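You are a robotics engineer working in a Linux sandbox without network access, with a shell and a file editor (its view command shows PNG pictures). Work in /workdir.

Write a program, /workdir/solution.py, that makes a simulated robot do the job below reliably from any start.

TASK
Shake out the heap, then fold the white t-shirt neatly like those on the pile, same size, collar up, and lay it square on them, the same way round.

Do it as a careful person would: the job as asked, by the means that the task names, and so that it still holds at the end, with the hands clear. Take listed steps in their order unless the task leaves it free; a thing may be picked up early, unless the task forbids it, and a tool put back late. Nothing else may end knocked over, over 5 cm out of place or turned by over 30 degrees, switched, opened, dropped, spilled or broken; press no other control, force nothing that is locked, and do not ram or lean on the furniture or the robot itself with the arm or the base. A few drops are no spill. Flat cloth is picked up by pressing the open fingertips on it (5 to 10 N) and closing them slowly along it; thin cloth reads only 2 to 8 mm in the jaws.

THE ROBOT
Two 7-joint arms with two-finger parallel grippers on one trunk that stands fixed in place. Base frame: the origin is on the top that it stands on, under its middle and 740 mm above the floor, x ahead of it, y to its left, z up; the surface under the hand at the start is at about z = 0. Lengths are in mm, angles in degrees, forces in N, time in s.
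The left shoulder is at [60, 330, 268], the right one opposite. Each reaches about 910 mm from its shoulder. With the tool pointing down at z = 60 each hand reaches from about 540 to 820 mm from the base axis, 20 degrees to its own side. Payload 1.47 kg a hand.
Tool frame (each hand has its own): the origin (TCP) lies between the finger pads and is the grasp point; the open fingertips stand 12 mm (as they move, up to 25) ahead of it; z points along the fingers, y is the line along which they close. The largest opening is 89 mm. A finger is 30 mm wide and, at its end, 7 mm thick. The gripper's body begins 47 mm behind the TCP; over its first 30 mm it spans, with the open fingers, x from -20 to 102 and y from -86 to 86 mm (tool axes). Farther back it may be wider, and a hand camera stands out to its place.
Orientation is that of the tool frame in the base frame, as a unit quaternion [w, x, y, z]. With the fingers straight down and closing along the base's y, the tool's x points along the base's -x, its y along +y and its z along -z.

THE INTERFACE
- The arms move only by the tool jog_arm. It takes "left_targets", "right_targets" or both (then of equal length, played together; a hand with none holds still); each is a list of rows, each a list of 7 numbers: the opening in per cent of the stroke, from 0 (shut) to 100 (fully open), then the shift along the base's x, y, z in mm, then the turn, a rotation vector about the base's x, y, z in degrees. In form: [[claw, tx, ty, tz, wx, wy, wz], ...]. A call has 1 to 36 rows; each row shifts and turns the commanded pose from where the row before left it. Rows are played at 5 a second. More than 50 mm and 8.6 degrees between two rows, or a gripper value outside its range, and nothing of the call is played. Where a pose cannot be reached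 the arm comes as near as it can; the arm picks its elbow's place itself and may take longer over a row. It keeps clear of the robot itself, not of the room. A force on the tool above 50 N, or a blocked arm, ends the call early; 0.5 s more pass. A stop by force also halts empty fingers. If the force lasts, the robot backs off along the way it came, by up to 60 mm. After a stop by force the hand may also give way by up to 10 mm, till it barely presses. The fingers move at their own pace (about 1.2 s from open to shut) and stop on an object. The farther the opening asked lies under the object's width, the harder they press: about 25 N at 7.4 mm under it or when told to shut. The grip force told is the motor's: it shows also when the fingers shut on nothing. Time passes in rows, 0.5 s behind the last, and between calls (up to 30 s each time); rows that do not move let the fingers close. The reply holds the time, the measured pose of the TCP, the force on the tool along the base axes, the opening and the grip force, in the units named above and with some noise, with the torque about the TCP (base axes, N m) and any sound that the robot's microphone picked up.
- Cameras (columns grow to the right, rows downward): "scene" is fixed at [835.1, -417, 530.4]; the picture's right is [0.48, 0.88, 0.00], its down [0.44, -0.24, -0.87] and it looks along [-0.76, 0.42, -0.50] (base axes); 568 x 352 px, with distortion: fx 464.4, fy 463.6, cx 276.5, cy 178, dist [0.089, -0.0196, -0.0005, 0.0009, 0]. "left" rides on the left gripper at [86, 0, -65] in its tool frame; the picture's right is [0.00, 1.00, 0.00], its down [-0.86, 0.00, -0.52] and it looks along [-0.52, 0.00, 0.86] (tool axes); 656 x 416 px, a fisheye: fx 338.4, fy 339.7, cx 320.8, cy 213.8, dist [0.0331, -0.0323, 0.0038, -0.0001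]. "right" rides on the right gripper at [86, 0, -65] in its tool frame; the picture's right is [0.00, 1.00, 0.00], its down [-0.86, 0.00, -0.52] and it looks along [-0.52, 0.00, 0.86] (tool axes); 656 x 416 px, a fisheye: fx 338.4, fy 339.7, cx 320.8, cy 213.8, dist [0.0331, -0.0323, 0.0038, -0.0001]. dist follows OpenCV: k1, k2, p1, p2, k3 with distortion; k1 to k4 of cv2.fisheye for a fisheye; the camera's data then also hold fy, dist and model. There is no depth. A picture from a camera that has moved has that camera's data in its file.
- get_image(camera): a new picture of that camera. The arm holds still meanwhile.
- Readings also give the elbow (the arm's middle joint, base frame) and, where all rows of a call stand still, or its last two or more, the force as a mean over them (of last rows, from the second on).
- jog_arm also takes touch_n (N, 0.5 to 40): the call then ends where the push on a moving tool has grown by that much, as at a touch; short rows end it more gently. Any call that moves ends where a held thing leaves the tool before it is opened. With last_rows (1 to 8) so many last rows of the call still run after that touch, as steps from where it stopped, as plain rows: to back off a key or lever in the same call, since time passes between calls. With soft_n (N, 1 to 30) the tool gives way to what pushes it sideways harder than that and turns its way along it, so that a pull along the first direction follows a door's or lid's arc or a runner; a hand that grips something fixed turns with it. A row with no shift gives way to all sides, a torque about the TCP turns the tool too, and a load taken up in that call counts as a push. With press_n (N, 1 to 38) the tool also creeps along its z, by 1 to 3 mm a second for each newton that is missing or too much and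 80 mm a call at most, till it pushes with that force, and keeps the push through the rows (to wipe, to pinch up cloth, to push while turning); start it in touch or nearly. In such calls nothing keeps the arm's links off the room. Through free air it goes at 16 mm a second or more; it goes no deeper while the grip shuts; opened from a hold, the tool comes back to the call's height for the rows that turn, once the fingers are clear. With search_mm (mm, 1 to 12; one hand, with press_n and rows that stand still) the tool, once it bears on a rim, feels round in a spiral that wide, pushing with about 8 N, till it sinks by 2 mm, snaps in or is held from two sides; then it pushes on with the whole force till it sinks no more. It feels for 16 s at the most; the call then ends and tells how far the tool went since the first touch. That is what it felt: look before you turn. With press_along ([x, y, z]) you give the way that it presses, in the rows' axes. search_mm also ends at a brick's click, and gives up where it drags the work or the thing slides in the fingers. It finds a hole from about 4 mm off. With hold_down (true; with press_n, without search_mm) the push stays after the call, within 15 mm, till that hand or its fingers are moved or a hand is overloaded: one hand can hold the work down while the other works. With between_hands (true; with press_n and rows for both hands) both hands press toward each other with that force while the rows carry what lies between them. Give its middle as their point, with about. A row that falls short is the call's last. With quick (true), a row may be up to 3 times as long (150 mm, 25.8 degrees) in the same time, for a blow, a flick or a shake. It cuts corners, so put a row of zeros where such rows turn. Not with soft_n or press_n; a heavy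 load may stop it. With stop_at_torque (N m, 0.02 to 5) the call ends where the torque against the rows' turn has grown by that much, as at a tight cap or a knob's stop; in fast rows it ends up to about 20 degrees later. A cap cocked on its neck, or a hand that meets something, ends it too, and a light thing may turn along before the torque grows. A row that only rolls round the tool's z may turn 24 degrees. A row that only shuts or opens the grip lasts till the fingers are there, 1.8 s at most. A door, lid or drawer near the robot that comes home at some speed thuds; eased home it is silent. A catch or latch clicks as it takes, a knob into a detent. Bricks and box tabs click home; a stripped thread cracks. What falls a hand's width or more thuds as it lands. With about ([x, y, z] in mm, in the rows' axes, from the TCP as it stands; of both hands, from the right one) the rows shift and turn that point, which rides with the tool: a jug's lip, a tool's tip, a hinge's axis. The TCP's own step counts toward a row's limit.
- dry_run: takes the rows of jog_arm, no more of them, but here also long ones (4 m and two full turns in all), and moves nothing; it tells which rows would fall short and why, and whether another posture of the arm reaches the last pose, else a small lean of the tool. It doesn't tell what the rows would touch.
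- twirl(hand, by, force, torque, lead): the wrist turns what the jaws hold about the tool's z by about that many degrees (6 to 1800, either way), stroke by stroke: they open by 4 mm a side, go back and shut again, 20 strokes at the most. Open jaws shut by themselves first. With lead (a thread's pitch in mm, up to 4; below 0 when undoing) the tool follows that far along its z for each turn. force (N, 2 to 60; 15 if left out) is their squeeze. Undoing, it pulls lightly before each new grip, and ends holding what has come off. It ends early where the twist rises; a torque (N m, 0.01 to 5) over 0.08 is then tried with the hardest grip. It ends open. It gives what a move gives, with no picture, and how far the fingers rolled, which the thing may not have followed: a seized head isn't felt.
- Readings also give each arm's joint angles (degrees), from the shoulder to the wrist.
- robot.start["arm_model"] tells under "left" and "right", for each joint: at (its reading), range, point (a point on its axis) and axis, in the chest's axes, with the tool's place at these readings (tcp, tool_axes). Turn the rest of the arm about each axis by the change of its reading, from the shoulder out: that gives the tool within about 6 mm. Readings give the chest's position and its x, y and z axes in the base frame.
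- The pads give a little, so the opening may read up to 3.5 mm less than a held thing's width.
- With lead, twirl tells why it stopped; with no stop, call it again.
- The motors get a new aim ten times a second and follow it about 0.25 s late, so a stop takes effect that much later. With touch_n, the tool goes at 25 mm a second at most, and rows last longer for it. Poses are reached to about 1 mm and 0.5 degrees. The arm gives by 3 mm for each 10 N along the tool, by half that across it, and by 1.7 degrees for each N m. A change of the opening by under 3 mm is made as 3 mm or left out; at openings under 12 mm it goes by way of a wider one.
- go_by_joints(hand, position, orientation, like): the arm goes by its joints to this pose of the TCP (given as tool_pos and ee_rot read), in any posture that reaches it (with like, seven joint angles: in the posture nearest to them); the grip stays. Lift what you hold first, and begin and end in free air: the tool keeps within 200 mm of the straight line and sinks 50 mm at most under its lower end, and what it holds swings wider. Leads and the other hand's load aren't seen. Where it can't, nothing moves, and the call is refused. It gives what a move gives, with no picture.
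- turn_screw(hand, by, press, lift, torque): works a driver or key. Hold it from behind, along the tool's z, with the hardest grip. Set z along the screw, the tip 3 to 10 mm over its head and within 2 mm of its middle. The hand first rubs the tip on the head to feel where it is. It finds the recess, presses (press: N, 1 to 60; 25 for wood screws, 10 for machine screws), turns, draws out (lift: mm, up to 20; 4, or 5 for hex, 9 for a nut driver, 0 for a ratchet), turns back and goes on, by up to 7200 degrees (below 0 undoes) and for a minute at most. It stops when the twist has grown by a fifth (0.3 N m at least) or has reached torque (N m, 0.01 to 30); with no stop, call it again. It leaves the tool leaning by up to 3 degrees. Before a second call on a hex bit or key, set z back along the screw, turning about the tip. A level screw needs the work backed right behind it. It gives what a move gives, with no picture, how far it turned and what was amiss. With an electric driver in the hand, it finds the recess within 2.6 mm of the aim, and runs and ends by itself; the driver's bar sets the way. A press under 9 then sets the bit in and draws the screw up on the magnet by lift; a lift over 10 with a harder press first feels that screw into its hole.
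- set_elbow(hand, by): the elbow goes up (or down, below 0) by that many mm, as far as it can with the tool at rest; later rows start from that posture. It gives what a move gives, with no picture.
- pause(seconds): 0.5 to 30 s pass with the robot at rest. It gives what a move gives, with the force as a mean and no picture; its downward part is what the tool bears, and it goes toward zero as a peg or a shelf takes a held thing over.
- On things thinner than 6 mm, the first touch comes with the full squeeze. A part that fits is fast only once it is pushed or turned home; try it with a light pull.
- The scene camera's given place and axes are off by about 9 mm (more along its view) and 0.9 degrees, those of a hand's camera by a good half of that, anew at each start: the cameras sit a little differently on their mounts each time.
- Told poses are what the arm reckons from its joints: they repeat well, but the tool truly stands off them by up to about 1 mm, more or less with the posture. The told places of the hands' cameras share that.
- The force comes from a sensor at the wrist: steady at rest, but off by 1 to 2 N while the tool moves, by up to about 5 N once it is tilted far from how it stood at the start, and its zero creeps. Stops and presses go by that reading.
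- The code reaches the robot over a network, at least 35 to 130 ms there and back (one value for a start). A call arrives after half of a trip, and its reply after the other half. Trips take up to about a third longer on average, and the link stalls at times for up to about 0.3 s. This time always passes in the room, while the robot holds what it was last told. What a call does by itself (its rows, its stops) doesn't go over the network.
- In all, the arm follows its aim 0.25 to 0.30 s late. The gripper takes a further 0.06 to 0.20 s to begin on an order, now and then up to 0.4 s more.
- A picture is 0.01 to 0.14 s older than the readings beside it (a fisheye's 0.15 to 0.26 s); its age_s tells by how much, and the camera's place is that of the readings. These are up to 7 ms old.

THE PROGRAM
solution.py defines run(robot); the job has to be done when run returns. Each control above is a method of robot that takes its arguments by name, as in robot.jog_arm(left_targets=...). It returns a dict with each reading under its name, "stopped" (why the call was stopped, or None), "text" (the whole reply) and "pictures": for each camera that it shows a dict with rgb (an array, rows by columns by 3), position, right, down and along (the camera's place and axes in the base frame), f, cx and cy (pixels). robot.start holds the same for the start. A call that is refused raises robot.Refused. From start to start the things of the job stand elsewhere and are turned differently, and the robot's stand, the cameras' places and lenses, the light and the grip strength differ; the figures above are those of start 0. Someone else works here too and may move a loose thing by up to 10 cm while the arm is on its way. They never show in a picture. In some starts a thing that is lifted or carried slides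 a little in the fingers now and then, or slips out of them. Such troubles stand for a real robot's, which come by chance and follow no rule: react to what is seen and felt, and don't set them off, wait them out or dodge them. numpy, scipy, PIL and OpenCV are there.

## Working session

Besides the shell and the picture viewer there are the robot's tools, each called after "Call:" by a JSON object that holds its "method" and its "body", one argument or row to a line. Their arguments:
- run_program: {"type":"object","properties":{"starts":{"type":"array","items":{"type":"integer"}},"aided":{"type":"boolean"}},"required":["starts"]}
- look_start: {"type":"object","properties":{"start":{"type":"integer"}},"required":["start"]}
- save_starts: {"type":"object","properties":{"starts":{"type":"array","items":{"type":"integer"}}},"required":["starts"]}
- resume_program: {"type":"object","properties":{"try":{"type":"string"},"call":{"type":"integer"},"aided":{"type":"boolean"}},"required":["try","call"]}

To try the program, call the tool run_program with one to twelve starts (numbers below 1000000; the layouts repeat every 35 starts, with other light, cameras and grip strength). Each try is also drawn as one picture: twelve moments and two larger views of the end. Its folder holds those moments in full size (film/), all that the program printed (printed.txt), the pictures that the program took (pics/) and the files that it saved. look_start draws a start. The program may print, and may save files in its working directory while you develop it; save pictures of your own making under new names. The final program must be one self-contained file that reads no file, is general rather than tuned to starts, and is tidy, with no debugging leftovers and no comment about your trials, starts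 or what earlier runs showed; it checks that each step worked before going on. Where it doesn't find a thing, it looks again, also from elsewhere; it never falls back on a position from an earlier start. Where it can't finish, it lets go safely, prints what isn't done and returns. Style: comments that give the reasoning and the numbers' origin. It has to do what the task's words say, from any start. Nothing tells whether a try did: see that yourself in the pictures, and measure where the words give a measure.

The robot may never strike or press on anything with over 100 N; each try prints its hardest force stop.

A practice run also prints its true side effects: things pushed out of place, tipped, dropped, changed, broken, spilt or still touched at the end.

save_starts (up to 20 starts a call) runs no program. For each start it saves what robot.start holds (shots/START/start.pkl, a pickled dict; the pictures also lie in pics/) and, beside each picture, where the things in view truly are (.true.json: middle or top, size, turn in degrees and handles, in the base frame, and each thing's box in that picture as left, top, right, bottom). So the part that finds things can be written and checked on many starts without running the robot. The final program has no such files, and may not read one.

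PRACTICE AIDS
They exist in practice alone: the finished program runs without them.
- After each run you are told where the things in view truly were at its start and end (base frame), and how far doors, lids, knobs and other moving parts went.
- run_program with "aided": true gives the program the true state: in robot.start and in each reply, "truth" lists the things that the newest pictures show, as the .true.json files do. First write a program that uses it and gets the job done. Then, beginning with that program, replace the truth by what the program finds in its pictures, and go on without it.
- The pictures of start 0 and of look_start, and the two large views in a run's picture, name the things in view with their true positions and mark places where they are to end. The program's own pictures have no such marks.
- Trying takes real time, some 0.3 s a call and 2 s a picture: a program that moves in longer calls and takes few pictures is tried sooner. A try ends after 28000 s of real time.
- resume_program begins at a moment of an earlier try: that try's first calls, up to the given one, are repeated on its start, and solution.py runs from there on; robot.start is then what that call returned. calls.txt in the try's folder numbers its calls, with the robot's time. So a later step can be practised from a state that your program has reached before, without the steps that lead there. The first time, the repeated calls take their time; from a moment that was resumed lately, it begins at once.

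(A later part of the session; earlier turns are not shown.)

```bash
cd /workdir; cat src/70_job.py src/80_run.py
```

```text
# ---------------------------------------------------------------- the job
PATIENCE = 1000.0       # s; until then, a result that is not neat is done over


class Job:
    def __init__(self, robot):
        self.arms = Arms(robot)
        self.room = self.eye = None
        self.misses = 0         # pinches in a row that took nothing; the next takes more
        self.mount = {hand: np.zeros(6) for hand in HANDS}

    # ------------------------------------------------------------ looking
    def shot(self, hand):
        return Shot(self.arms.picture(hand), self.arms.poses(), hand, self.mount[hand])

    def pile_in(self, shot):
        return find_pile(Map(shot, PILE_TOP, self.room.table), self.room.table)

    def views(self, *places):
        """Shots from those of the places (arguments of `view`) that the arm can get to."""
        for place in places:
            with suppress(Trouble):
                yield self.view(*place)

    def survey(self):
        """Finds the table, what stands on it and round it, and the true place of one hand's camera."""
        self.arms.take_view_posture()
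        shots = {hand: self.shot(hand) for hand in HANDS}
        self.room = self.arms.room = Room(list(shots.values()))
        pile = self.pile_in(shots["left"]) or self.pile_in(shots["right"])
        for self.eye in HANDS:
            y = SHOULDER[self.eye][1]
            pile = pile or next(filter(None, map(self.pile_in, self.views([[330, y]], [[400, y / 2], 520]))), None)
        if not pile:
            raise GiveUp("the pile is not to be seen")
        self.room.set_pile(pile)
        # The hand nearer to the pile will take the shirt there, and its camera does the looking.
        self.eye = pile.hand
        if not self.calibrate(shots[self.eye]):
            self.calibrate(self.look_at_pile())
        # Leaning back, the camera sees the table's rear edge.
        back = list(islice(self.views([[330, 0], 500, -8], [[360, SHOULDER[self.eye][1] / 3], 500, -8]), 1))
        shot = self.view([300, 0])
        self.room = self.arms.room = Room([shot, *back, shots[self.eye].remounted(self.mount[self.eye])])
        self.room.set_pile(self.pile_in(shot) or pile)

    def hold_eye(self, pose):
        """Takes the eye's hand to a pose and the other arm as far from it as it goes; tells if it can."""
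        pose = eased(self.eye, pose, self.room)
        options = [{self.eye: pose, OTHER[self.eye]: rest} for rest in rests(OTHER[self.eye], self.room)]
        gaps = [clearance({hand: np.array([poses[hand]] * 2) for hand in HANDS}, self.room).min() for poses in options]
        for poses, gap in zip(options, gaps):
            if gap > max(SAFE_GAP, min(max(gaps), AMPLE_GAP) - 5):
                self.arms.travel(poses)
                if self.arms.claw[self.eye] < 100:      # wide open, the fingers hide least
                    self.arms.set_claws([self.eye], 100)
                return True
        return False

    def view(self, point, height=630, lean=25):
        """A shot from over this point; leaning by 31 degrees, the camera would look straight down."""
        if not self.hold_eye([*point, height, 180, lean, 0]):
            raise Trouble("the arms cannot get into place for a look")
        return self.shot(self.eye)

    def calibrate(self, first):
        """Fits the eye's mount to the pile's print, seen in this shot and more; tells if it could."""
        hand, side = self.eye, -np.sign(SHOULDER[self.eye][1])
        ink = (self.pile_in(first) or self.room.pile).ink
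        out = heading(hand, ink)
        sightings = [(first, print_dots(first, ink))]
        # Views near and far, with the hand turned both ways and the print in different parts
        # of the picture: (turn, height, shift toward the middle, shift outward, lean).
        for turn, height, inward, outward, lean in ((90, 400, 240, 0, 25), (90, 150, 120, 0, 0),
                                                    (-45, 150, 0, 0, 0), (-90, 380, 0, 80, 0)):
            point = ink + inward * way(out + 90 * side) + outward * way(out)
            if self.hold_eye([*point, height, heading(hand, point) + 180 + side * turn, *(lean * way(out))]):
                shot = self.shot(hand)
                sightings.append((shot, print_dots(shot, ink)))
        count = max(len(dots) for _, dots in sightings)
        sightings = [(shot, dots) for shot, dots in sightings if len(dots) == count]
        mount = camera_mount(sightings) if count > 1 and len(sightings) > 2 else None
        say('calib', len(sightings), count, FITS and np.round(FITS[-1].x[:7], 1).tolist(), FITS and float(np.abs(FITS[-1].fun).max()))
        if mount is not None:
            self.mount[hand] = mount
        return mount is not None

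    def note_pile(self, shot, least=0.0):
        """Updates the pile's place, if the shot shows it bare and at least this far from the known one."""
        known, pile = self.room.pile, self.pile_in(shot)
        if pile and abs(pile.light - known.light) < 0.12 and abs(pile.width / known.width - 1) < 0.05 \
                and abs(pile.length / known.length - 1) < 0.05:
            moved = norm(pile.corners() - known.corners()).max()
            if moved >= least:
                self.room.set_pile(pile)
            if moved > 20:
                self.room.places = self.room.landings = None

    def look(self, height=6):
        """The shirt as it lies now; if it is not all in view, from other places too."""
        cloth = None
        points = [[300, 0], [330, -200], [330, 200]]
        for point in points:
            shot = self.view(point)
            self.note_pile(shot, 12)
            with suppress(Trouble):
                cloth = Cloth(Map(shot, height, self.room.table), self.room)
                if cloth.whole or point is not points[0]:
                    return cloth
                points[1] = np.clip(cloth.middle - [40, 0], [240, -230], [400, 230])
        if cloth:
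            return cloth
        raise GiveUp("the white shirt is not to be seen")

    def look_at_pile(self):
        return self.view(self.room.pile.frame.origin - [30, 0], 480)

    # ------------------------------------------------------------ handling
    def pinch(self, plan, opening=50, least=1.0):
        """Sets the plan's hands on the cloth and gathers at least this much (mm) between their fingers."""
        hands = list(plan.start)
        say('  pinch', float(plan.worth), *[(h[0], np.round(p).astype(int).tolist()) for h, p in plan.start.items()])
        try:
            self.arms.travel(plan.over)
            self.arms.set_claws(hands, min(opening + 12 * self.misses, 90))
            self.arms.move([plan.start])
            press = dict(press_n=7, press_along=[0, 0, -1])
            for _ in range(3):      # each call sinks by some 25 mm
                self.arms.jog({hand: [STILL] * 7 for hand in hands}, **press)
                if all(self.arms.force(hand)[2] > 3 for hand in hands):
                    break
            for _ in range(3):      # a fold that pops out of the closing jaws ends the call
                with suppress(Slipped):
                    self.arms.set_claws(hands, 0, **press)
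                    break
        except Trouble:
            self.room.shunned += plan.start.values()
            raise
        if not all(self.arms.holds(hand, least) for hand in hands):
            self.misses += 1
            self.arms.set_claws(hands, 35)
            self.arms.rise(hands)
            raise Missed("a pinch took no cloth")
        self.misses = 0
        return hands

    def check_hold(self, hands):
        if not all(map(self.arms.holds, hands)):
            raise Slipped("the shirt slipped out of a hand")

    def carry(self, stops, step=46.0):
        try:
            self.arms.move(stops, step)
        except Trouble:
            if all(map(self.arms.holds, stops[-1])):        # not a slip, so the way is at fault
                self.room.shunned += stops[-1].values()
            raise
        self.check_hold(stops[-1])

    def let_go(self, hands, away, way_out=((12, 10), (20, 95))):
        """Opens a little and leaves in the direction `away`, off the cloth's edge, by (run, rise)."""
        self.arms.set_claws(hands, 35)
        poses = self.arms.poses()
        for share in (1, 0.6, 0):       # less far, if something is in the way
            stops = [{hand: eased(hand, poses[hand] + [*(share * run * way(away)), rise, 0, 0, 0], self.room)
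                      for hand in hands} for run, rise in way_out]
            gaps = clearance(tracks_through(poses, stops), self.room)
            if gaps.min() > min(gaps[0], 0) - 8:
                break
        self.arms.move(stops)

    def set_down(self):
        """After a mishap: whatever is still held goes down on the table, and the hands open."""
        holding = [hand for hand in HANDS if self.arms.holds(hand) and self.arms.pose(hand)[2] > HOVER + 20][:1]
        self.arms.set_claws([hand for hand in HANDS if hand not in holding], 50)
        for hand in holding:
            point = GRID.reshape(-1, 2)[self.room.workable.argmax()]
            pose = eased(hand, [*point, HOVER, heading(hand, point) + 180, 0, 0], self.room)
            with suppress(Trouble):
                self.arms.travel({hand: pose, OTHER[hand]: rests(OTHER[hand], self.room)[0]})
            self.arms.set_claws([hand], 50)
        with suppress(Trouble):
            self.arms.rise(HANDS)

    def insist(self, faults):
        """Starts over for any fault, as long as there is time for that."""
        if faults and self.arms.reading["time"] < PATIENCE:
            raise Trouble(", ".join(faults))

    def shake(self, hands, direction):
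        """Quick strokes to and fro, which make folds and sleeves fall out."""
        poses = self.arms.poses()
        stroke = max((np.array([*(length * way(direction)), 0, 0, 0, 0]) for length in (70, -70)),
                     key=lambda shift: min(SAFE_GAP, clearance(
                         tracks_through(poses, [{hand: poses[hand] + shift for hand in hands}]), self.room).min()))
        self.arms.jog({hand: [stroke, STILL, -stroke, STILL] * 2 for hand in hands}, quick=True)
        self.check_hold(hands)

    def stretch(self, hands, longest):
        """Parts the hands until the cloth between them is taut (it gives about 0.1 N a mm)."""
        line = self.arms.pose(hands[0])[:2] - self.arms.pose(hands[1])[:2]
        span, line = norm(line), unit(line)
        while span < longest - 6:
            pull = (self.arms.force(hands[1]) - self.arms.force(hands[0]))[:2] @ line / 2
            if pull > 1.8:
                return span - 6
            step = min(16 if pull < 0.8 else 8, (longest - span) / 2)
            poses = self.arms.poses()
            self.carry([{hand: eased(hand, poses[hand] + [*(side * step * line), 0, 0, 0, 0], self.room)
                         for hand, side in zip(hands, (1, -1))}])
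            span += 2 * step
        return span

    def lay(self, plan, frame):
        """Lifts the shirt, stretches it if two hands hold it, shakes it and lays it down."""
        say('lay to', frame.origin, frame.angle)
        hands = self.pinch(plan)
        self.carry(plan.stops[:LIFTED])
        down = plan.stops[LIFTED:]
        if len(hands) == 2:
            line = down[-1]["left"][:2] - down[-1]["right"][:2]
            inward = np.array([*((norm(line) - self.stretch(hands, norm(line))) / 2 * unit(line)), 0, 0, 0, 0])
            say('  span', float(norm(line) - 2 * norm(inward)))
            down = [{"left": stop["left"] - inward, "right": stop["right"] + inward} for stop in down]
        self.shake(hands, frame.angle)
        self.carry(down)
        self.let_go(hands, frame.angle)
        return frame

    def handle(self, plan, opening, least=1.0, way_out=((12, 10), (20, 95))):
        """Pinches, follows a plan, and leaves in the direction of its last move."""
        if not plan:
            raise Trouble("the arms cannot do the next step where the shirt lies")
        hands = self.pinch(plan, opening, least)
        self.carry(plan.stops, 38)
        self.let_go(hands, angle_of(sum(plan.stops[-1][hand] - plan.stops[-2][hand] for hand in hands)), way_out)

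    def plan_ahead(self, folding=False):
        """Works out, backward from the pile, where the steps before can take place."""
        room = self.room
        if not room.landings:
            room.stations = stations(room)
            room.landings = landings(room)
        if folding and room.landings and not room.places:
            room.places = folding_places(room)
        if not room.landings or folding and not room.places:
            raise GiveUp("there is no room to fold the shirt and take it to the pile")

    # ------------------------------------------------------------ shaking out
    def draw_out(self, cloth, tips):
        """Lifts the shirt by one tip, shakes it and draws it out; what hung lowest then trails."""
        hang = 550      # from a hem corner to the far sleeve
        frames = layings([(0, 0), (0, 60 - hang), (0, 10 - hang)], list(product((-90, 90), (-120, -250, -400))),
                         [(-60, -hang - 50), (60, -hang - 50)], self.room)
        for tip in tips:
            spot = cloth.spot(tip)
            hands = [hand for hand in HANDS if plan_for({hand: (spot, [])}, self.room)]
            found = best_laying(frames[:80], lambda frame: best_of(
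                dragging_plan(hand, spot, hang, frame, self.room) for hand in hands))
            if found:
                return self.lay(*found)
        raise GiveUp("no part of the shirt can be reached")

    def spread(self, cloth, tips):
        """Lays the shirt from two of its tips, stretched; gives the frame, or None if it cannot."""
        hang = 370      # under the line between two corners
        spots = [cloth.spot(tip) for tip in tips]
        pairs = hand_orders(spots, self.room)
        for span in (540, 480):     # the diagonal; failing room for that, from sleeve to sleeve
            frames = layings([(span / 2 - 15, 0), (15 - span / 2, 0), (150, 20 - hang), (-150, 20 - hang)],
                             list(product((-160, 0, 160), (-100, -250, -hang))), curtain(hang), self.room)
            found = best_laying(frames, lambda frame: best_of(
                laying_plan(pair, span, hang, frame, self.room) for pair in pairs), 12)
            if found:
                return self.lay(*found)
        return None

    def can_fold(self, shirt):
        """Whether the shirt lies nearly as well for what follows as in the best place."""
        self.plan_ahead(folding=True)
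        ease = ease_of_folding(shirt, self.room)
        say('  ease', float(ease), 'best', float(self.room.places[0][0]))
        return ease > self.room.places[0][0] - 45

    def lay_by_hem(self, cloth, shirt, face_up):
        """Lays the shirt out by its hem, face down if its face is known. Gives the frame, or
        None if it cannot, and whether the face is up afterwards."""
        self.plan_ahead(folding=True)
        task = (cloth.hem_spots(shirt), shirt.angle, face_up, self.room.places, self.room)
        found = hem_laying(*task)
        say('hem', shirt.origin, shirt.angle, 'face_up', face_up, 'ink', len(cloth.ink), 'direct', bool(found), len(self.room.places))
        found = found or hem_shifting(*task)
        if not found:
            return None, None
        plan, frame, turns = found
        say('  turns', turns)
        self.lay(plan, frame)
        return frame, None if face_up is None else face_up != turns

    def shake_out(self):
        """Gets the shirt to lie flat and face down where it can be folded.

        What hangs lowest from one tip is a corner, and what hangs lowest from that is the
        corner opposite. Held by those two, a third corner hangs lowest; with the farther of
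        the two it makes the pair of sleeves or of hem corners. Laid from the sleeves, the hem
        shows, and laid from the hem, the shirt lies flat."""
        laid, face_up, done, self.misses = None, None, [], 0
        while len(done) < 16 and self.misses < 6:
            cloth = self.look()
            shirt, likeness = find_hem(cloth)
            say('state', float(likeness), done)
            if likeness > 0.86 and cloth.lies_flat(shirt):
                face_up = len(cloth.ink) > 40
                if not face_up and self.can_fold(shirt):
                    return shirt
            with suppress(Missed):
                step, frame = "hem", None
                if likeness > 0.86 and done[-4:] != ["hem"] * 4 and self.misses < 3:
                    frame, face_up = self.lay_by_hem(cloth, shirt, face_up)
                if not frame:
                    face_up = None
                    step, frame = self.unfold(cloth, laid, done)
                laid = frame
                done.append(step)
        raise Trouble("the shirt does not come to lie flat")

    def unfold(self, cloth, laid, done):
        """Spreads the shirt or draws it out, as the last laying allows; gives which, and the frame."""
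        tips = []
        if laid:
            tips.append(cloth.farthest(laid.angle + 180))
            ends = [cloth.farthest(laid.angle + turn) for turn in ((0,) if done[-1] == "draw" else (70, -70))]
            other = max(ends, key=lambda end: norm(end - tips[0]))
            say('  tips', float(norm(tips[0] - other)))
            corners = done[-1] != "draw" or norm(tips[0] - other) > 480 or done[-3:] == ["draw"] * 3
            if corners and "draw" in done[-6:] and done[-3:] != ["spread"] * 3 and self.misses < 2:
                frame = self.spread(cloth, [tips[0], other])
                if frame:
                    return "spread", frame
        tips += cloth.tips()
        skipped = self.misses // 2 % len(tips)
        return "draw", self.draw_out(cloth, tips[skipped:] + tips[:skipped])

    # ------------------------------------------------------------ folding
    def persist(self, step, shirt, height):
        """Looks and does a step, again if a pinch takes nothing; someone may have moved the shirt."""
        for _ in range(3):
            with suppress(Missed):
                return step(self.look(height), shirt)
        raise Trouble("the fingers get no hold of the shirt")

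    def half_width(self):
        """Of the shirt with its sides folded in; the steps that follow widen it a little."""
        return (self.room.pile.width - 2) / 2

    def fold_side(self, cloth, shirt, side, line):
        """Folds in a side with its sleeve, about the line |u| = `line`."""
        u, v = shirt.of(cloth.edge)
        sleeve = np.clip(v[np.argmax(np.where(v > 260, side * u + 0.1 * v, -np.inf))] - 12, 335, 385)
        corner = cloth.ends(shirt, side * (cloth.side(shirt, side, [40]) - 25))[0][0] + 20
        places = list(zip(cloth.side(shirt, side, [sleeve, corner]) - [10, 6], [sleeve, corner]))
        say('flap', side, np.array(places), line)
        # Closing the fingers draws the whole shirt toward them, by 7 mm at the sleeve and 16 at the hem.
        self.handle(flap_plan(shirt, side, places, line + np.array([7, 16]), self.room), 50)
        return shirt

    def fold_first_side(self, cloth, shirt):
        hem = cloth.along_sides(shirt, (1, -1), 250)[0]
        return self.fold_side(cloth, Frame(hem.origin, angle_of(cloth.neck(hem) - hem.origin)), 1, self.half_width())

    def fold_second_side(self, cloth, shirt):
        """Parallel to the first; where that is off, width and collar share the error."""
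        edge, strays = cloth.along_sides(shirt, (1,), 430)
        shirt = Frame(edge.at(-self.half_width(), 0), edge.angle)
        neck = shirt.of(cloth.neck(shirt))[0]
        say('one flap: stray', float(np.ptp(strays)), 'neck', float(neck), 'other side', cloth.side(shirt, -1, [40, 240]))
        if np.ptp(strays) > 25 or abs(neck) > 25 or not abs(cloth.side(shirt, -1, [40])[0] - HALF_BODY) < 35:
            raise Trouble("the first side is not folded in straight")
        return self.fold_side(cloth, shirt, -1, self.half_width() - neck / 2)

    def fold_hem(self, cloth, shirt):
        """Turns the hem's half over onto the collar's, which is limp and would not stay smooth."""
        pile = self.room.pile
        shirt, edges = cloth.along_sides(shirt, (1, -1), 430)
        widths, (neck, length) = edges[0] - edges[1], shirt.of(cloth.neck(shirt))
        say('strip', widths[::3], 'neck', float(neck), 'len', float(length))
        if widths.max() > pile.width + 45 or abs(length - SHIRT_LENGTH) > 35:
            raise Trouble("the second side is not folded in")
        if widths.max() > pile.width + 26 or np.median(widths) < pile.width - 22 or abs(neck) > 20:
            self.insist(["the sides are not folded in evenly"])
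        across = edges[:, 0] + [-17, 17]
        places = list(zip(across, cloth.ends(shirt, across)[0] + 11))
        self.handle(halving_plan(shirt, places, length + OVERSHOOT, self.room), 56)
        return shirt

    def roll_over(self, cloth, shirt):
        """Brings front and collar to the top. A pinch that reads under 4 mm has not all layers."""
        folded = Folded(cloth, shirt.angle)
        if abs(folded.length - SHIRT_LENGTH / 2) > 50:
            raise Trouble("the hem is not folded over")
        self.plan_ahead()
        self.handle(best_rolling(folded, self.room), 50, 4, ((12, 6), (25, 8), (28, 95)))

    # ------------------------------------------------------------ stacking
    def carry_folded(self, plan):
        """A pinch that reads under 5.3 mm has only the upper half, and the shirt would unfold.
        On their way out, the inner fingers stroke the pinches' pleats flat."""
        self.handle(plan, 66, 5.3, ((30, 1), (42, 8), (45, 95)))

    def stack(self, cloth, _):
        """Carries the shirt onto the pile; first to a better place, if the arms need that."""
        for may_stage in (True, True, False):
            folded = Folded(cloth)
            self.insist(folded.faults(self.room.pile, 8))
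            folded.ends -= 7 * self.misses      # the hem lies hidden, farther in
            self.note_pile(self.look_at_pile())
            self.plan_ahead()
            direct = stacking_plan(folded, self.room)
            plan = best_of([direct, may_stage and staging_plan(folded, self.room)])
            say('stack', direct and float(direct.worth), plan and float(plan.worth))
            self.carry_folded(plan)
            if plan is direct:
                return
            cloth = self.look(16)

    def square_up(self):
        """Looks at the shirt on the pile and brings it into place; gives what is still amiss."""
        pile = self.room.pile
        for tries_left in (3, 2, 1, 0):
            shot = self.look_at_pile()
            under, cloth = (Cloth(Map(shot, PILE_TOP + rise, self.room.table), self.room, True) for rise in (0, 14))
            frame = pile_under(under.view, under.mask, pile)
            if frame is not pile.frame:
                say('pile was', pile.frame.origin, pile.frame.angle, 'now', frame.origin, frame.angle)
                pile.frame, self.room.landings = frame, None
                self.room.set_pile(pile)
            folded = Folded(cloth)
            faults, off = folded.faults(pile), folded.off_edges(pile)
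            if not tries_left or off < 15:
                break
            pull = pulling_plan(folded, self.room, cloth.farthest)
            say('pull', pull and float(pull.worth))
            with suppress(Missed):
                if pull and pull.worth > -10:
                    # On its way out the inner finger strokes the pinch's pleat flat.
                    self.handle(pull, 70, 4, ((8, 4), (45, 6), (50, 90)))
                elif off > 20:
                    self.plan_ahead()
                    self.carry_folded(stacking_plan(folded, self.room))
                else:
                    break
        return faults + ["it does not lie square on the pile"] * int(off > 22)

    def attempt(self):
        """The whole job, from any state of the shirt; gives what is still amiss."""
        shirt = self.shake_out()
        # Each step checks the one before; the outline lies higher with each fold.
        for step, height in ((self.fold_first_side, 6), (self.fold_second_side, 8), (self.fold_hem, 10),
                             (self.roll_over, 16), (self.stack, 16)):
            shirt = self.persist(step, shirt, height)
        faults = self.square_up()
        self.insist(faults)
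        return faults


def run(robot):
    job = Job(robot)
    try:
        job.survey()
        for attempts_left in range(9, -1, -1):
            try:
                faults = job.attempt()
                print("Not done well: " + ", ".join(faults) if faults else "The shirt lies folded on the pile.")
                return
            except (Trouble, robot.Refused, ValueError) as trouble:      # ValueError: a fit to an outline failed
                if not attempts_left or job.arms.reading["time"] > PATIENCE + 300:
                    raise GiveUp(trouble) from None
                print(f"Starting over: {trouble}")
                say('TROUBLE', __import__('traceback').format_exc()[-500:])
                job.set_down()
    except (GiveUp, Trouble, robot.Refused) as reason:
        say('STOP', __import__('traceback').format_exc()[-500:])
        if job.room and job.room.pile:
            with suppress(Trouble, robot.Refused):
                job.set_down()
        print(f"Not done: the shirt is not folded on the pile ({reason}).")
```

```bash
cd /workdir; export OMP_NUM_THREADS=1 OPENBLAS_NUM_THREADS=1; python3 dev/fin.py 056:2,9,13,17,27,33,34,0; ls runs/056_start2 runs/056_start2/film
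```

```text
056:2 size 205x214 edges(L,R,collar,fold) [-10, 0, -14, -16] max [-2, 4, 7, -15] turn -4 fill 0.91 neck [-7, 116] top 82.0
056:9 size 225x223 edges(L,R,collar,fold) [2, 8, -14, -7] max [4, 10, -2, 0] turn -3 fill 0.91 neck [2, 105] top 85.0
056:13 size 209x213 edges(L,R,collar,fold) [-6, 0, -23, -8] max [-4, 2, -9, 0] turn 2 fill 0.85 neck [6, 103] top 92.0
056:17 size 235x219 edges(L,R,collar,fold) [14, 6, -22, -3] max [16, 10, 7, 4] turn 1 fill 0.85 neck [37, 92] top 87.0
056:27 size 202x211 edges(L,R,collar,fold) [-24, 12, -39, 6] max [-8, 20, -23, 20] turn -11 fill 0.90 neck [6, 82] top 83.0
056:33 size 217x243 edges(L,R,collar,fold) [-4, 6, 2, -3] max [-2, 10, 5, -1] turn 2 fill 0.93 neck [9, 86] top 81.0
056:34 size 226x216 edges(L,R,collar,fold) [-2, 12, -17, -11] max [0, 16, -8, -7] turn 4 fill 0.90 neck [-6, 105] top 87.0
056:0 size 217x197 edges(L,R,collar,fold) [4, -2, -14, -33] max [20, 0, 9, -23] turn 14 fill 0.86 neck [-21, 110] top 95.0
runs/056_start2:
calls.txt
film
film.png
log.txt
looks.pkl
pics
printed.txt
room.pkl
solution.py

runs/056_start2/film:
00_0s.png
01_27s.png
02_45s.png
03_70s.png
04_95s.png
05_119s.png
06_142s.png
07_179s.png
08_252s.png
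09_318s.png
10_375s.png
11_458s.png
```

View /workdir/out/a.png

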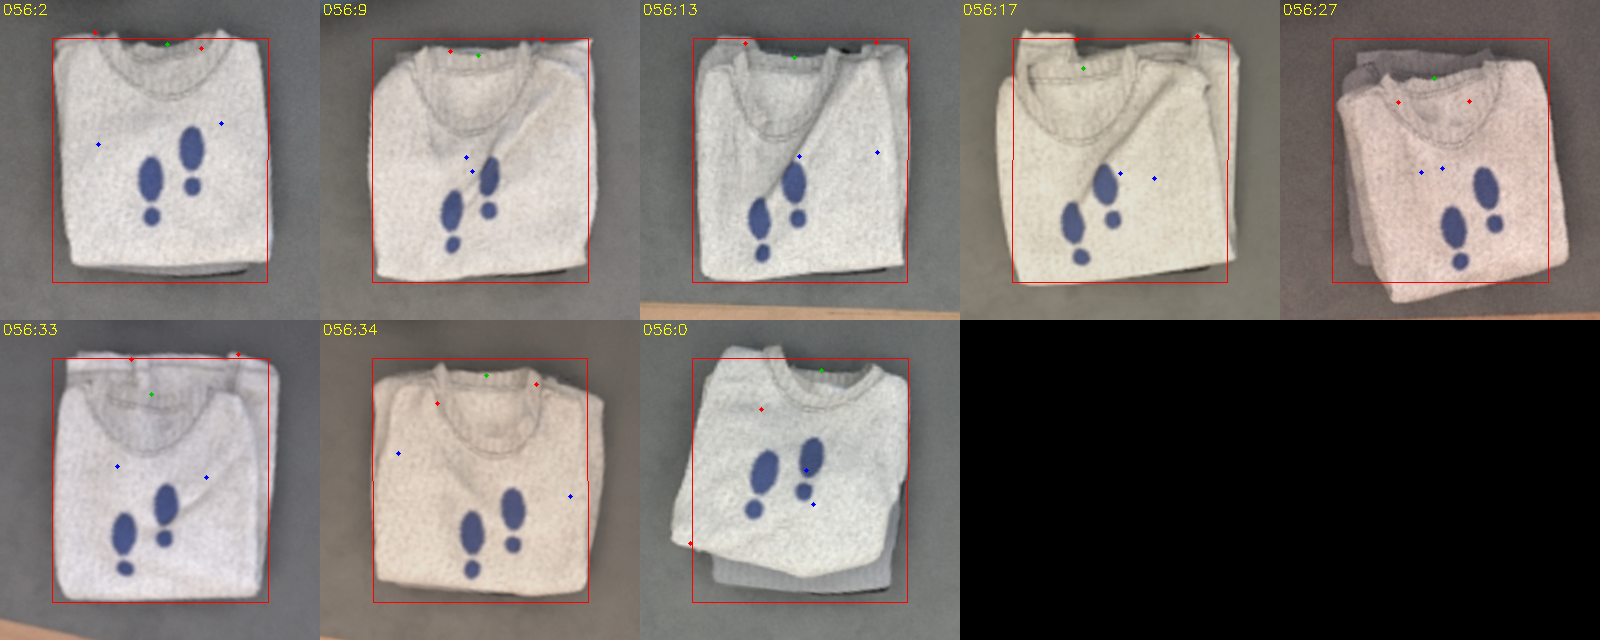

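```bash
cd /workdir; cat > dev/brief.py <<'E'
# condensed log: brief.py 056 2,9 [from_call]
import sys,re
k=sys.argv[1]
for s in sys.argv[2].split(','):
    print('=====',s); n=0;t=0; lo=int(sys.argv[3]) if len(sys.argv)>3 else 0; hi=int(sys.argv[4]) if len(sys.argv)>4 else 9999; out=[]
    for l in open(f'runs/{k}_start{s}/log.txt'):
        l=l.rstrip(); m=re.match(r'(\d+) (\[\d+\] )?t=(\d+) (\S+)',l)
        if m:
            n,t=int(m[1]),int(m[3])
            if 'STOP' in l or 'stopped' in l: print('   !!',l[:300])
            continue
        if lo<=n<=hi and not l.startswith(('  pinch','  tips','lay to','  span','  turns','  under 0','  File','    ','Traceback')): print(f'{n}/{t}s',re.sub(r"\[('\w+',? ?)+\]",lambda m:''.join(w[1] for w in m[0][1:-1].split(', ')),l)[:170])
E
python3 dev/brief.py 056 0,4,6,22,23
```

```text
===== 0
13/22s calib 4 4 [5.5, 4.1, 5.3, 0.5, -0.3, -0.1, -5.1] 1.38
17/28s surveyed [447,-502] 185.75 200.0 223.0 err [-1,4] -1.25 walls [(180, 119), (180, 130)]
18/28s state 0.42 []
32/60s state 0.62 d
46/93s state 0.62 dd
60/125s state 0.59 ddd
81/166s state 0.65 ddds
100/208s state 0.63 dddss
121/252s state 0.57 dddsss
135/284s state 0.62 dddsssd
149/316s state 0.58 dddsssdd
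171/360s state 0.63 dddsssdds
193/406s state 0.65 dddsssddss
214/451s state 0.56 dddsssddsss
228/483s state 0.63 dddsssddsssd
242/517s state 0.54 dddsssddsssdd
262/556s state 0.66 dddsssddsssdds
   !! 274 [2842] t=590 carry<lay L[235,4,83,177,2,-1] w4.8 F[0,-2,-1] e7 R[303,-374,82,213,4,-2] w3.0 F[0,2,0] e219 stopped in row 3 (right hand): the arm was blocked (upper arm on something outside); the commanded pose is now the measured one
274/590s TROUBLE n)
274/590s <run_path>.Trouble: a move ended early (stopped in row 3 (right hand): the arm was blocked (upper arm on something outside); the commanded pose is now the measured one)
274/590s 
281/602s state 0.86 []
281/602s    flat? 159.38 167.38 328.05
281/602s hem [530,-92] 191.34 face_up None ink 132 direct True 24
300/669s state 0.98 h
300/669s    flat? 10.26 12.37 474.11
300/669s hem [324,-229] 71.82 face_up True ink 377 direct True 24
321/716s state 0.99 hh
321/716s    flat? 4.92 8.09 481.65
321/716s   ease -8.89 best 2.38
322/716s flap 1 [199,378,167,23] 99.0
335/741s one flap: stray 10.0 neck 8.18 other side [177,173]
335/741s flap -1 [192,382,169,30] 94.91
348/764s strip [176,186,196,198,199,199,198,199,201] neck 12.35 len 485.16
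361/790s   folded [349,120] 108.41 200.0 245.0 ends [115,122] out 14.86 fill 0.91 ink 0  widths [201,200,200,202,200,199,199,184,180]
375/822s   folded [328,195] -69.45 204.0 203.0 ends [105,111] out 14.07 fill 0.9 ink 353 [5,-21] widths [185,202,200,202,204,205,209,208,188]
377/826s stack -5.85 -5.85
394/868s   folded [438,-514] 86.01 195.0 205.0 ends [102,100] out 17.49 fill 0.85 ink 427 [-5,-9] widths [166,202,200,197,184,192,194,195,148]
394/868s   off [25,0,15,-23] turn -101.6 [9,13]
394/868s pull None
394/868s STOP Traceback (most recent call last):
394/868s <run_path>.GiveUp: the arms cannot do the next step where the shirt lies
394/868s 
===== 4
13/23s calib 4 4 [-3.0, 1.9, 4.1, -0.0, -0.1, -0.2, -5.6] 0.75
17/28s surveyed [372,-593] 184.92 202.0 222.0 err [5,3] -1.08 walls [(-180, 222), (180, 232)]
18/28s state 0.42 []
33/65s state 0.62 d
54/106s state 0.63 ds
75/151s state 0.97 dss
75/151s    flat? 119.31 127.44 365.86
75/151s STOP lf.shake_out()
75/151s <run_path>.GiveUp: there is no room to fold the shirt and take it to the pile
75/151s 
===== 6
13/21s calib 4 4 [0.1, 2.7, 3.6, -0.3, -0.3, -0.2, -3.8] 0.68
19/27s surveyed [330,403] -48.17 200.0 223.0 err [0,-7] 0.83 walls [(-45, 522), (180, 288)]
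22/31s state 0.39 []
36/69s state 0.64 d
50/99s state 0.65 dd
64/130s state 0.57 ddd
83/199s state 0.7 ddds
94/241s TROUBLE ", line 1804, in unfold
94/241s <run_path>.Trouble: an arm would touch something
94/241s 
104/257s state 0.63 []
120/288s state 0.63 d
137/338s state 0.63 ds
157/396s state 0.98 dss
157/396s    flat? 101.27 107.73 382.06
157/396s hem [536,39] 135.93 face_up None ink 0 direct True 2
177/458s state 0.99 dssh
177/458s    flat? 6.23 8.14 485.65
177/458s hem [229,-224] 60.74 face_up True ink 393 direct True 3
196/522s state 0.98 dsshh
196/522s    flat? 5.7 7.01 486.65
196/522s   ease -47.51 best -30.08
197/522s flap 1 [241,378,163,17] 99.5
197/522s TROUBLE ^^^^^^^^^^^^^^^^^^^^^^^^^^^^^^^^^^^^^^^^^^^^^^^^^^^^^^^^^^^^^^^^^^^^^^^^^^^^^^^^^^^
197/522s <run_path>.Trouble: the arms cannot do the next step where the shirt lies
197/522s 
200/527s state 0.98 []
200/527s    flat? 5.61 7.19 487.05
200/527s   ease -inf best -30.08
200/527s hem [152,23] 20.82 face_up False ink 0 direct True 3
224/574s state 0.98 h
224/574s    flat? 4.28 9.72 481.82
224/574s   ease -24.22 best -30.08
228/580s flap 1 [232,371,171,17] 99.5
228/580s TROUBLE ^^^^^^^^^^^^^^^^^^^^^^^^^^^^^^^^^^^^^^^^^^^^^^^^^^^^^^^^^^^^^^^^^^^^^^^^^^^^^^^^^^^
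228/580s <run_path>.Trouble: the arms cannot do the next step where the shirt lies
228/580s 
234/588s state 0.98 []
234/588s    flat? 4.07 9.29 483.28
234/588s   ease -24.5 best -30.08
238/592s flap 1 [233,370,171,18] 99.5
238/592s TROUBLE ^^^^^^^^^^^^^^^^^^^^^^^^^^^^^^^^^^^^^^^^^^^^^^^^^^^^^^^^^^^^^^^^^^^^^^^^^^^^^^^^^^^
238/592s <run_path>.Trouble: the arms cannot do the next step where the shirt lies
238/592s 
244/599s state 0.98 []
244/599s    flat? 4.5 9.39 483.63
244/599s   ease -24.22 best -30.08
248/604s flap 1 [233,372,170,16] 99.5
248/604s TROUBLE ^^^^^^^^^^^^^^^^^^^^^^^^^^^^^^^^^^^^^^^^^^^^^^^^^^^^^^^^^^^^^^^^^^^^^^^^^^^^^^^^^^^
248/604s <run_path>.Trouble: the arms cannot do the next step where the shirt lies
248/604s 
254/610s state 0.98 []
254/610s    flat? 4.84 9.33 483.19
254/610s   ease -24.35 best -30.08
256/614s flap 1 [234,371,168,17] 99.5
256/614s TROUBLE ^^^^^^^^^^^^^^^^^^^^^^^^^^^^^^^^^^^^^^^^^^^^^^^^^^^^^^^^^^^^^^^^^^^^^^^^^^^^^^^^^^^
256/614s <run_path>.Trouble: the arms cannot do the next step where the shirt lies
256/614s 
261/619s state 0.98 []
261/619s    flat? 4.44 9.28 481.42
261/619s   ease -24.22 best -30.08
265/623s flap 1 [233,369,171,16] 99.5
265/623s TROUBLE ^^^^^^^^^^^^^^^^^^^^^^^^^^^^^^^^^^^^^^^^^^^^^^^^^^^^^^^^^^^^^^^^^^^^^^^^^^^^^^^^^^^
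265/623s <run_path>.Trouble: the arms cannot do the next step where the shirt lies
265/623s 
271/630s state 0.98 []
271/630s    flat? 4.17 9.67 483.79
271/630s   ease -24.22 best -30.08
275/634s flap 1 [233,373,171,17] 99.5
275/634s STOP Traceback (most recent call last):
275/634s <run_path>.GiveUp: the arms cannot do the next step where the shirt lies
275/634s 
===== 22
13/22s calib 4 4 [3.2, -5.1, -4.6, 0.1, -0.2, 0.1, -4.9] 1.28
17/28s surveyed [341,-319] 183.65 202.0 222.0 err [0,4] 0.65 walls [(-180, 222), (180, 232)]
18/28s state 0.41 []
36/66s state 0.56 d
52/99s state 0.74 dd
73/146s state 0.66 dds
94/192s state 0.97 ddss
94/192s    flat? 123.47 132.64 355.61
94/192s hem [201,20] 0.23 face_up None ink 0 direct True 1
112/248s state 0.99 ddssh
112/248s    flat? 5.49 9.51 490.36
112/248s hem [353,-176] 89.54 face_up True ink 309 direct True 1
129/293s state 0.98 ddsshh
129/293s    flat? 17.45 18.78 471.22
129/293s hem [335,-190] 89.3 face_up False ink 0 direct True 1
144/326s state 0.97 ddsshhh
144/326s    flat? 11.11 13.23 472.84
144/326s   ease -inf best -30.97
144/326s hem [350,-173] 89.9 face_up False ink 0 direct True 1
159/362s state 0.99 ddsshhhh
159/362s    flat? 10.49 12.38 492.37
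159/362s   ease -inf best -30.97
175/399s state 0.58 ddsshhhhd
191/432s state 0.59 ddsshhhhdd
207/463s state 0.58 ddsshhhhddd
229/506s state 0.98 ddsshhhhddds
229/506s    flat? 110.5 122.92 384.06
229/506s hem [192,-1] 3.28 face_up None ink 0 direct True 1
247/549s state 0.97 ddsshhhhdddsh
247/549s    flat? 4.51 10.61 486.56
247/549s   ease -inf best -30.97
247/549s hem [348,-174] 90.14 face_up False ink 0 direct True 1
263/585s state 0.99 ddsshhhhdddshh
263/585s    flat? 4.01 5.98 485.07
263/585s   ease -inf best -30.97
263/585s hem [359,-184] 89.32 face_up False ink 0 direct True 1
279/620s state 0.99 ddsshhhhdddshhh
279/620s    flat? 2.76 3.93 483.84
279/620s   ease -inf best -30.97
279/620s hem [353,-184] 89.92 face_up False ink 0 direct True 1
291/651s STOP Traceback (most recent call last):
291/651s <run_path>.GiveUp: the shirt does not come to lie flat
291/651s 
===== 23
13/25s calib 5 4 [3.3, 0.0, -8.7, 0.1, -0.1, -0.1, -2.7] 1.53
17/29s surveyed [489,-555] 174.23 203.0 226.0 err [1,-2] -0.77 walls [(-180, 122), (180, 132)]
18/29s state 0.4 []
32/62s state 0.56 d
46/95s state 0.67 dd
60/126s state 0.62 ddd
78/165s state 0.63 ddds
   !! 88 [1153] t=192 carry<lay L[171,15,35,146,0,0] w3.6 F[0,-1,2] e3 R[244,-409,35,206,0,0] w3.6 F[1,2,3] e70 stopped in row 15 (right hand): the arm was blocked (forearm on something outside); the commanded pose is now the measured one
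88/192s TROUBLE wn)
88/192s <run_path>.Trouble: a move ended early (stopped in row 15 (right hand): the arm was blocked (forearm on something outside); the commanded pose is now the measured one)
88/192s 
   !! 90 [1181] t=195 rise<set_down L[171,16,37,146,0,0] w43.9 F[0,0,0] e5 R[242,-411,36,206,-1,0] w44.5 F[0,1,1] e58 stopped in row 1 (right hand): the arm was blocked (forearm on something outside); the commanded pose is now the measured one
95/204s state 0.64 []
109/235s state 0.63 d
128/274s state 0.62 ds
145/313s state 0.92 dss
145/313s    flat? 108.73 115.34 379.03
145/313s hem [501,17] 206.87 face_up None ink 0 direct True 24
166/382s state 0.86 dssh
166/382s    flat? 18.54 23.16 486.72
166/382s hem [273,-240] 68.55 face_up None ink 335 direct True 24
184/423s state 0.93 dsshh
184/423s    flat? 13.85 20.52 484.51
184/423s hem [269,-219] 69.18 face_up None ink 337 direct True 24
206/469s state 0.96 dsshhh
206/469s    flat? 11.56 16.89 470.12
206/469s hem [244,-225] 62.34 face_up True ink 339 direct True 24
228/518s state 0.97 dsshhhh
228/518s    flat? 20.34 23.74 465.92
242/549s state 0.58 dsshhhhd
260/590s state 0.75 dsshhhhds
281/644s state 0.69 dsshhhhdss
301/688s state 0.62 dsshhhhdsss
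315/725s state 0.61 dsshhhhdsssd
334/766s state 0.64 dsshhhhdsssds
355/820s state 0.98 dsshhhhdsssdss
355/820s    flat? 120.62 128.05 362.38
355/820s hem [537,-149] 190.56 face_up None ink 0 direct True 24
376/865s state 0.91 dsshhhhdsssdssh
376/865s    flat? 10.45 29.09 493.87
376/865s hem [275,-234] 70.83 face_up None ink 0 direct True 24
392/900s STOP Traceback (most recent call last):
392/900s <run_path>.GiveUp: the shirt does not come to lie flat
392/900s 
```

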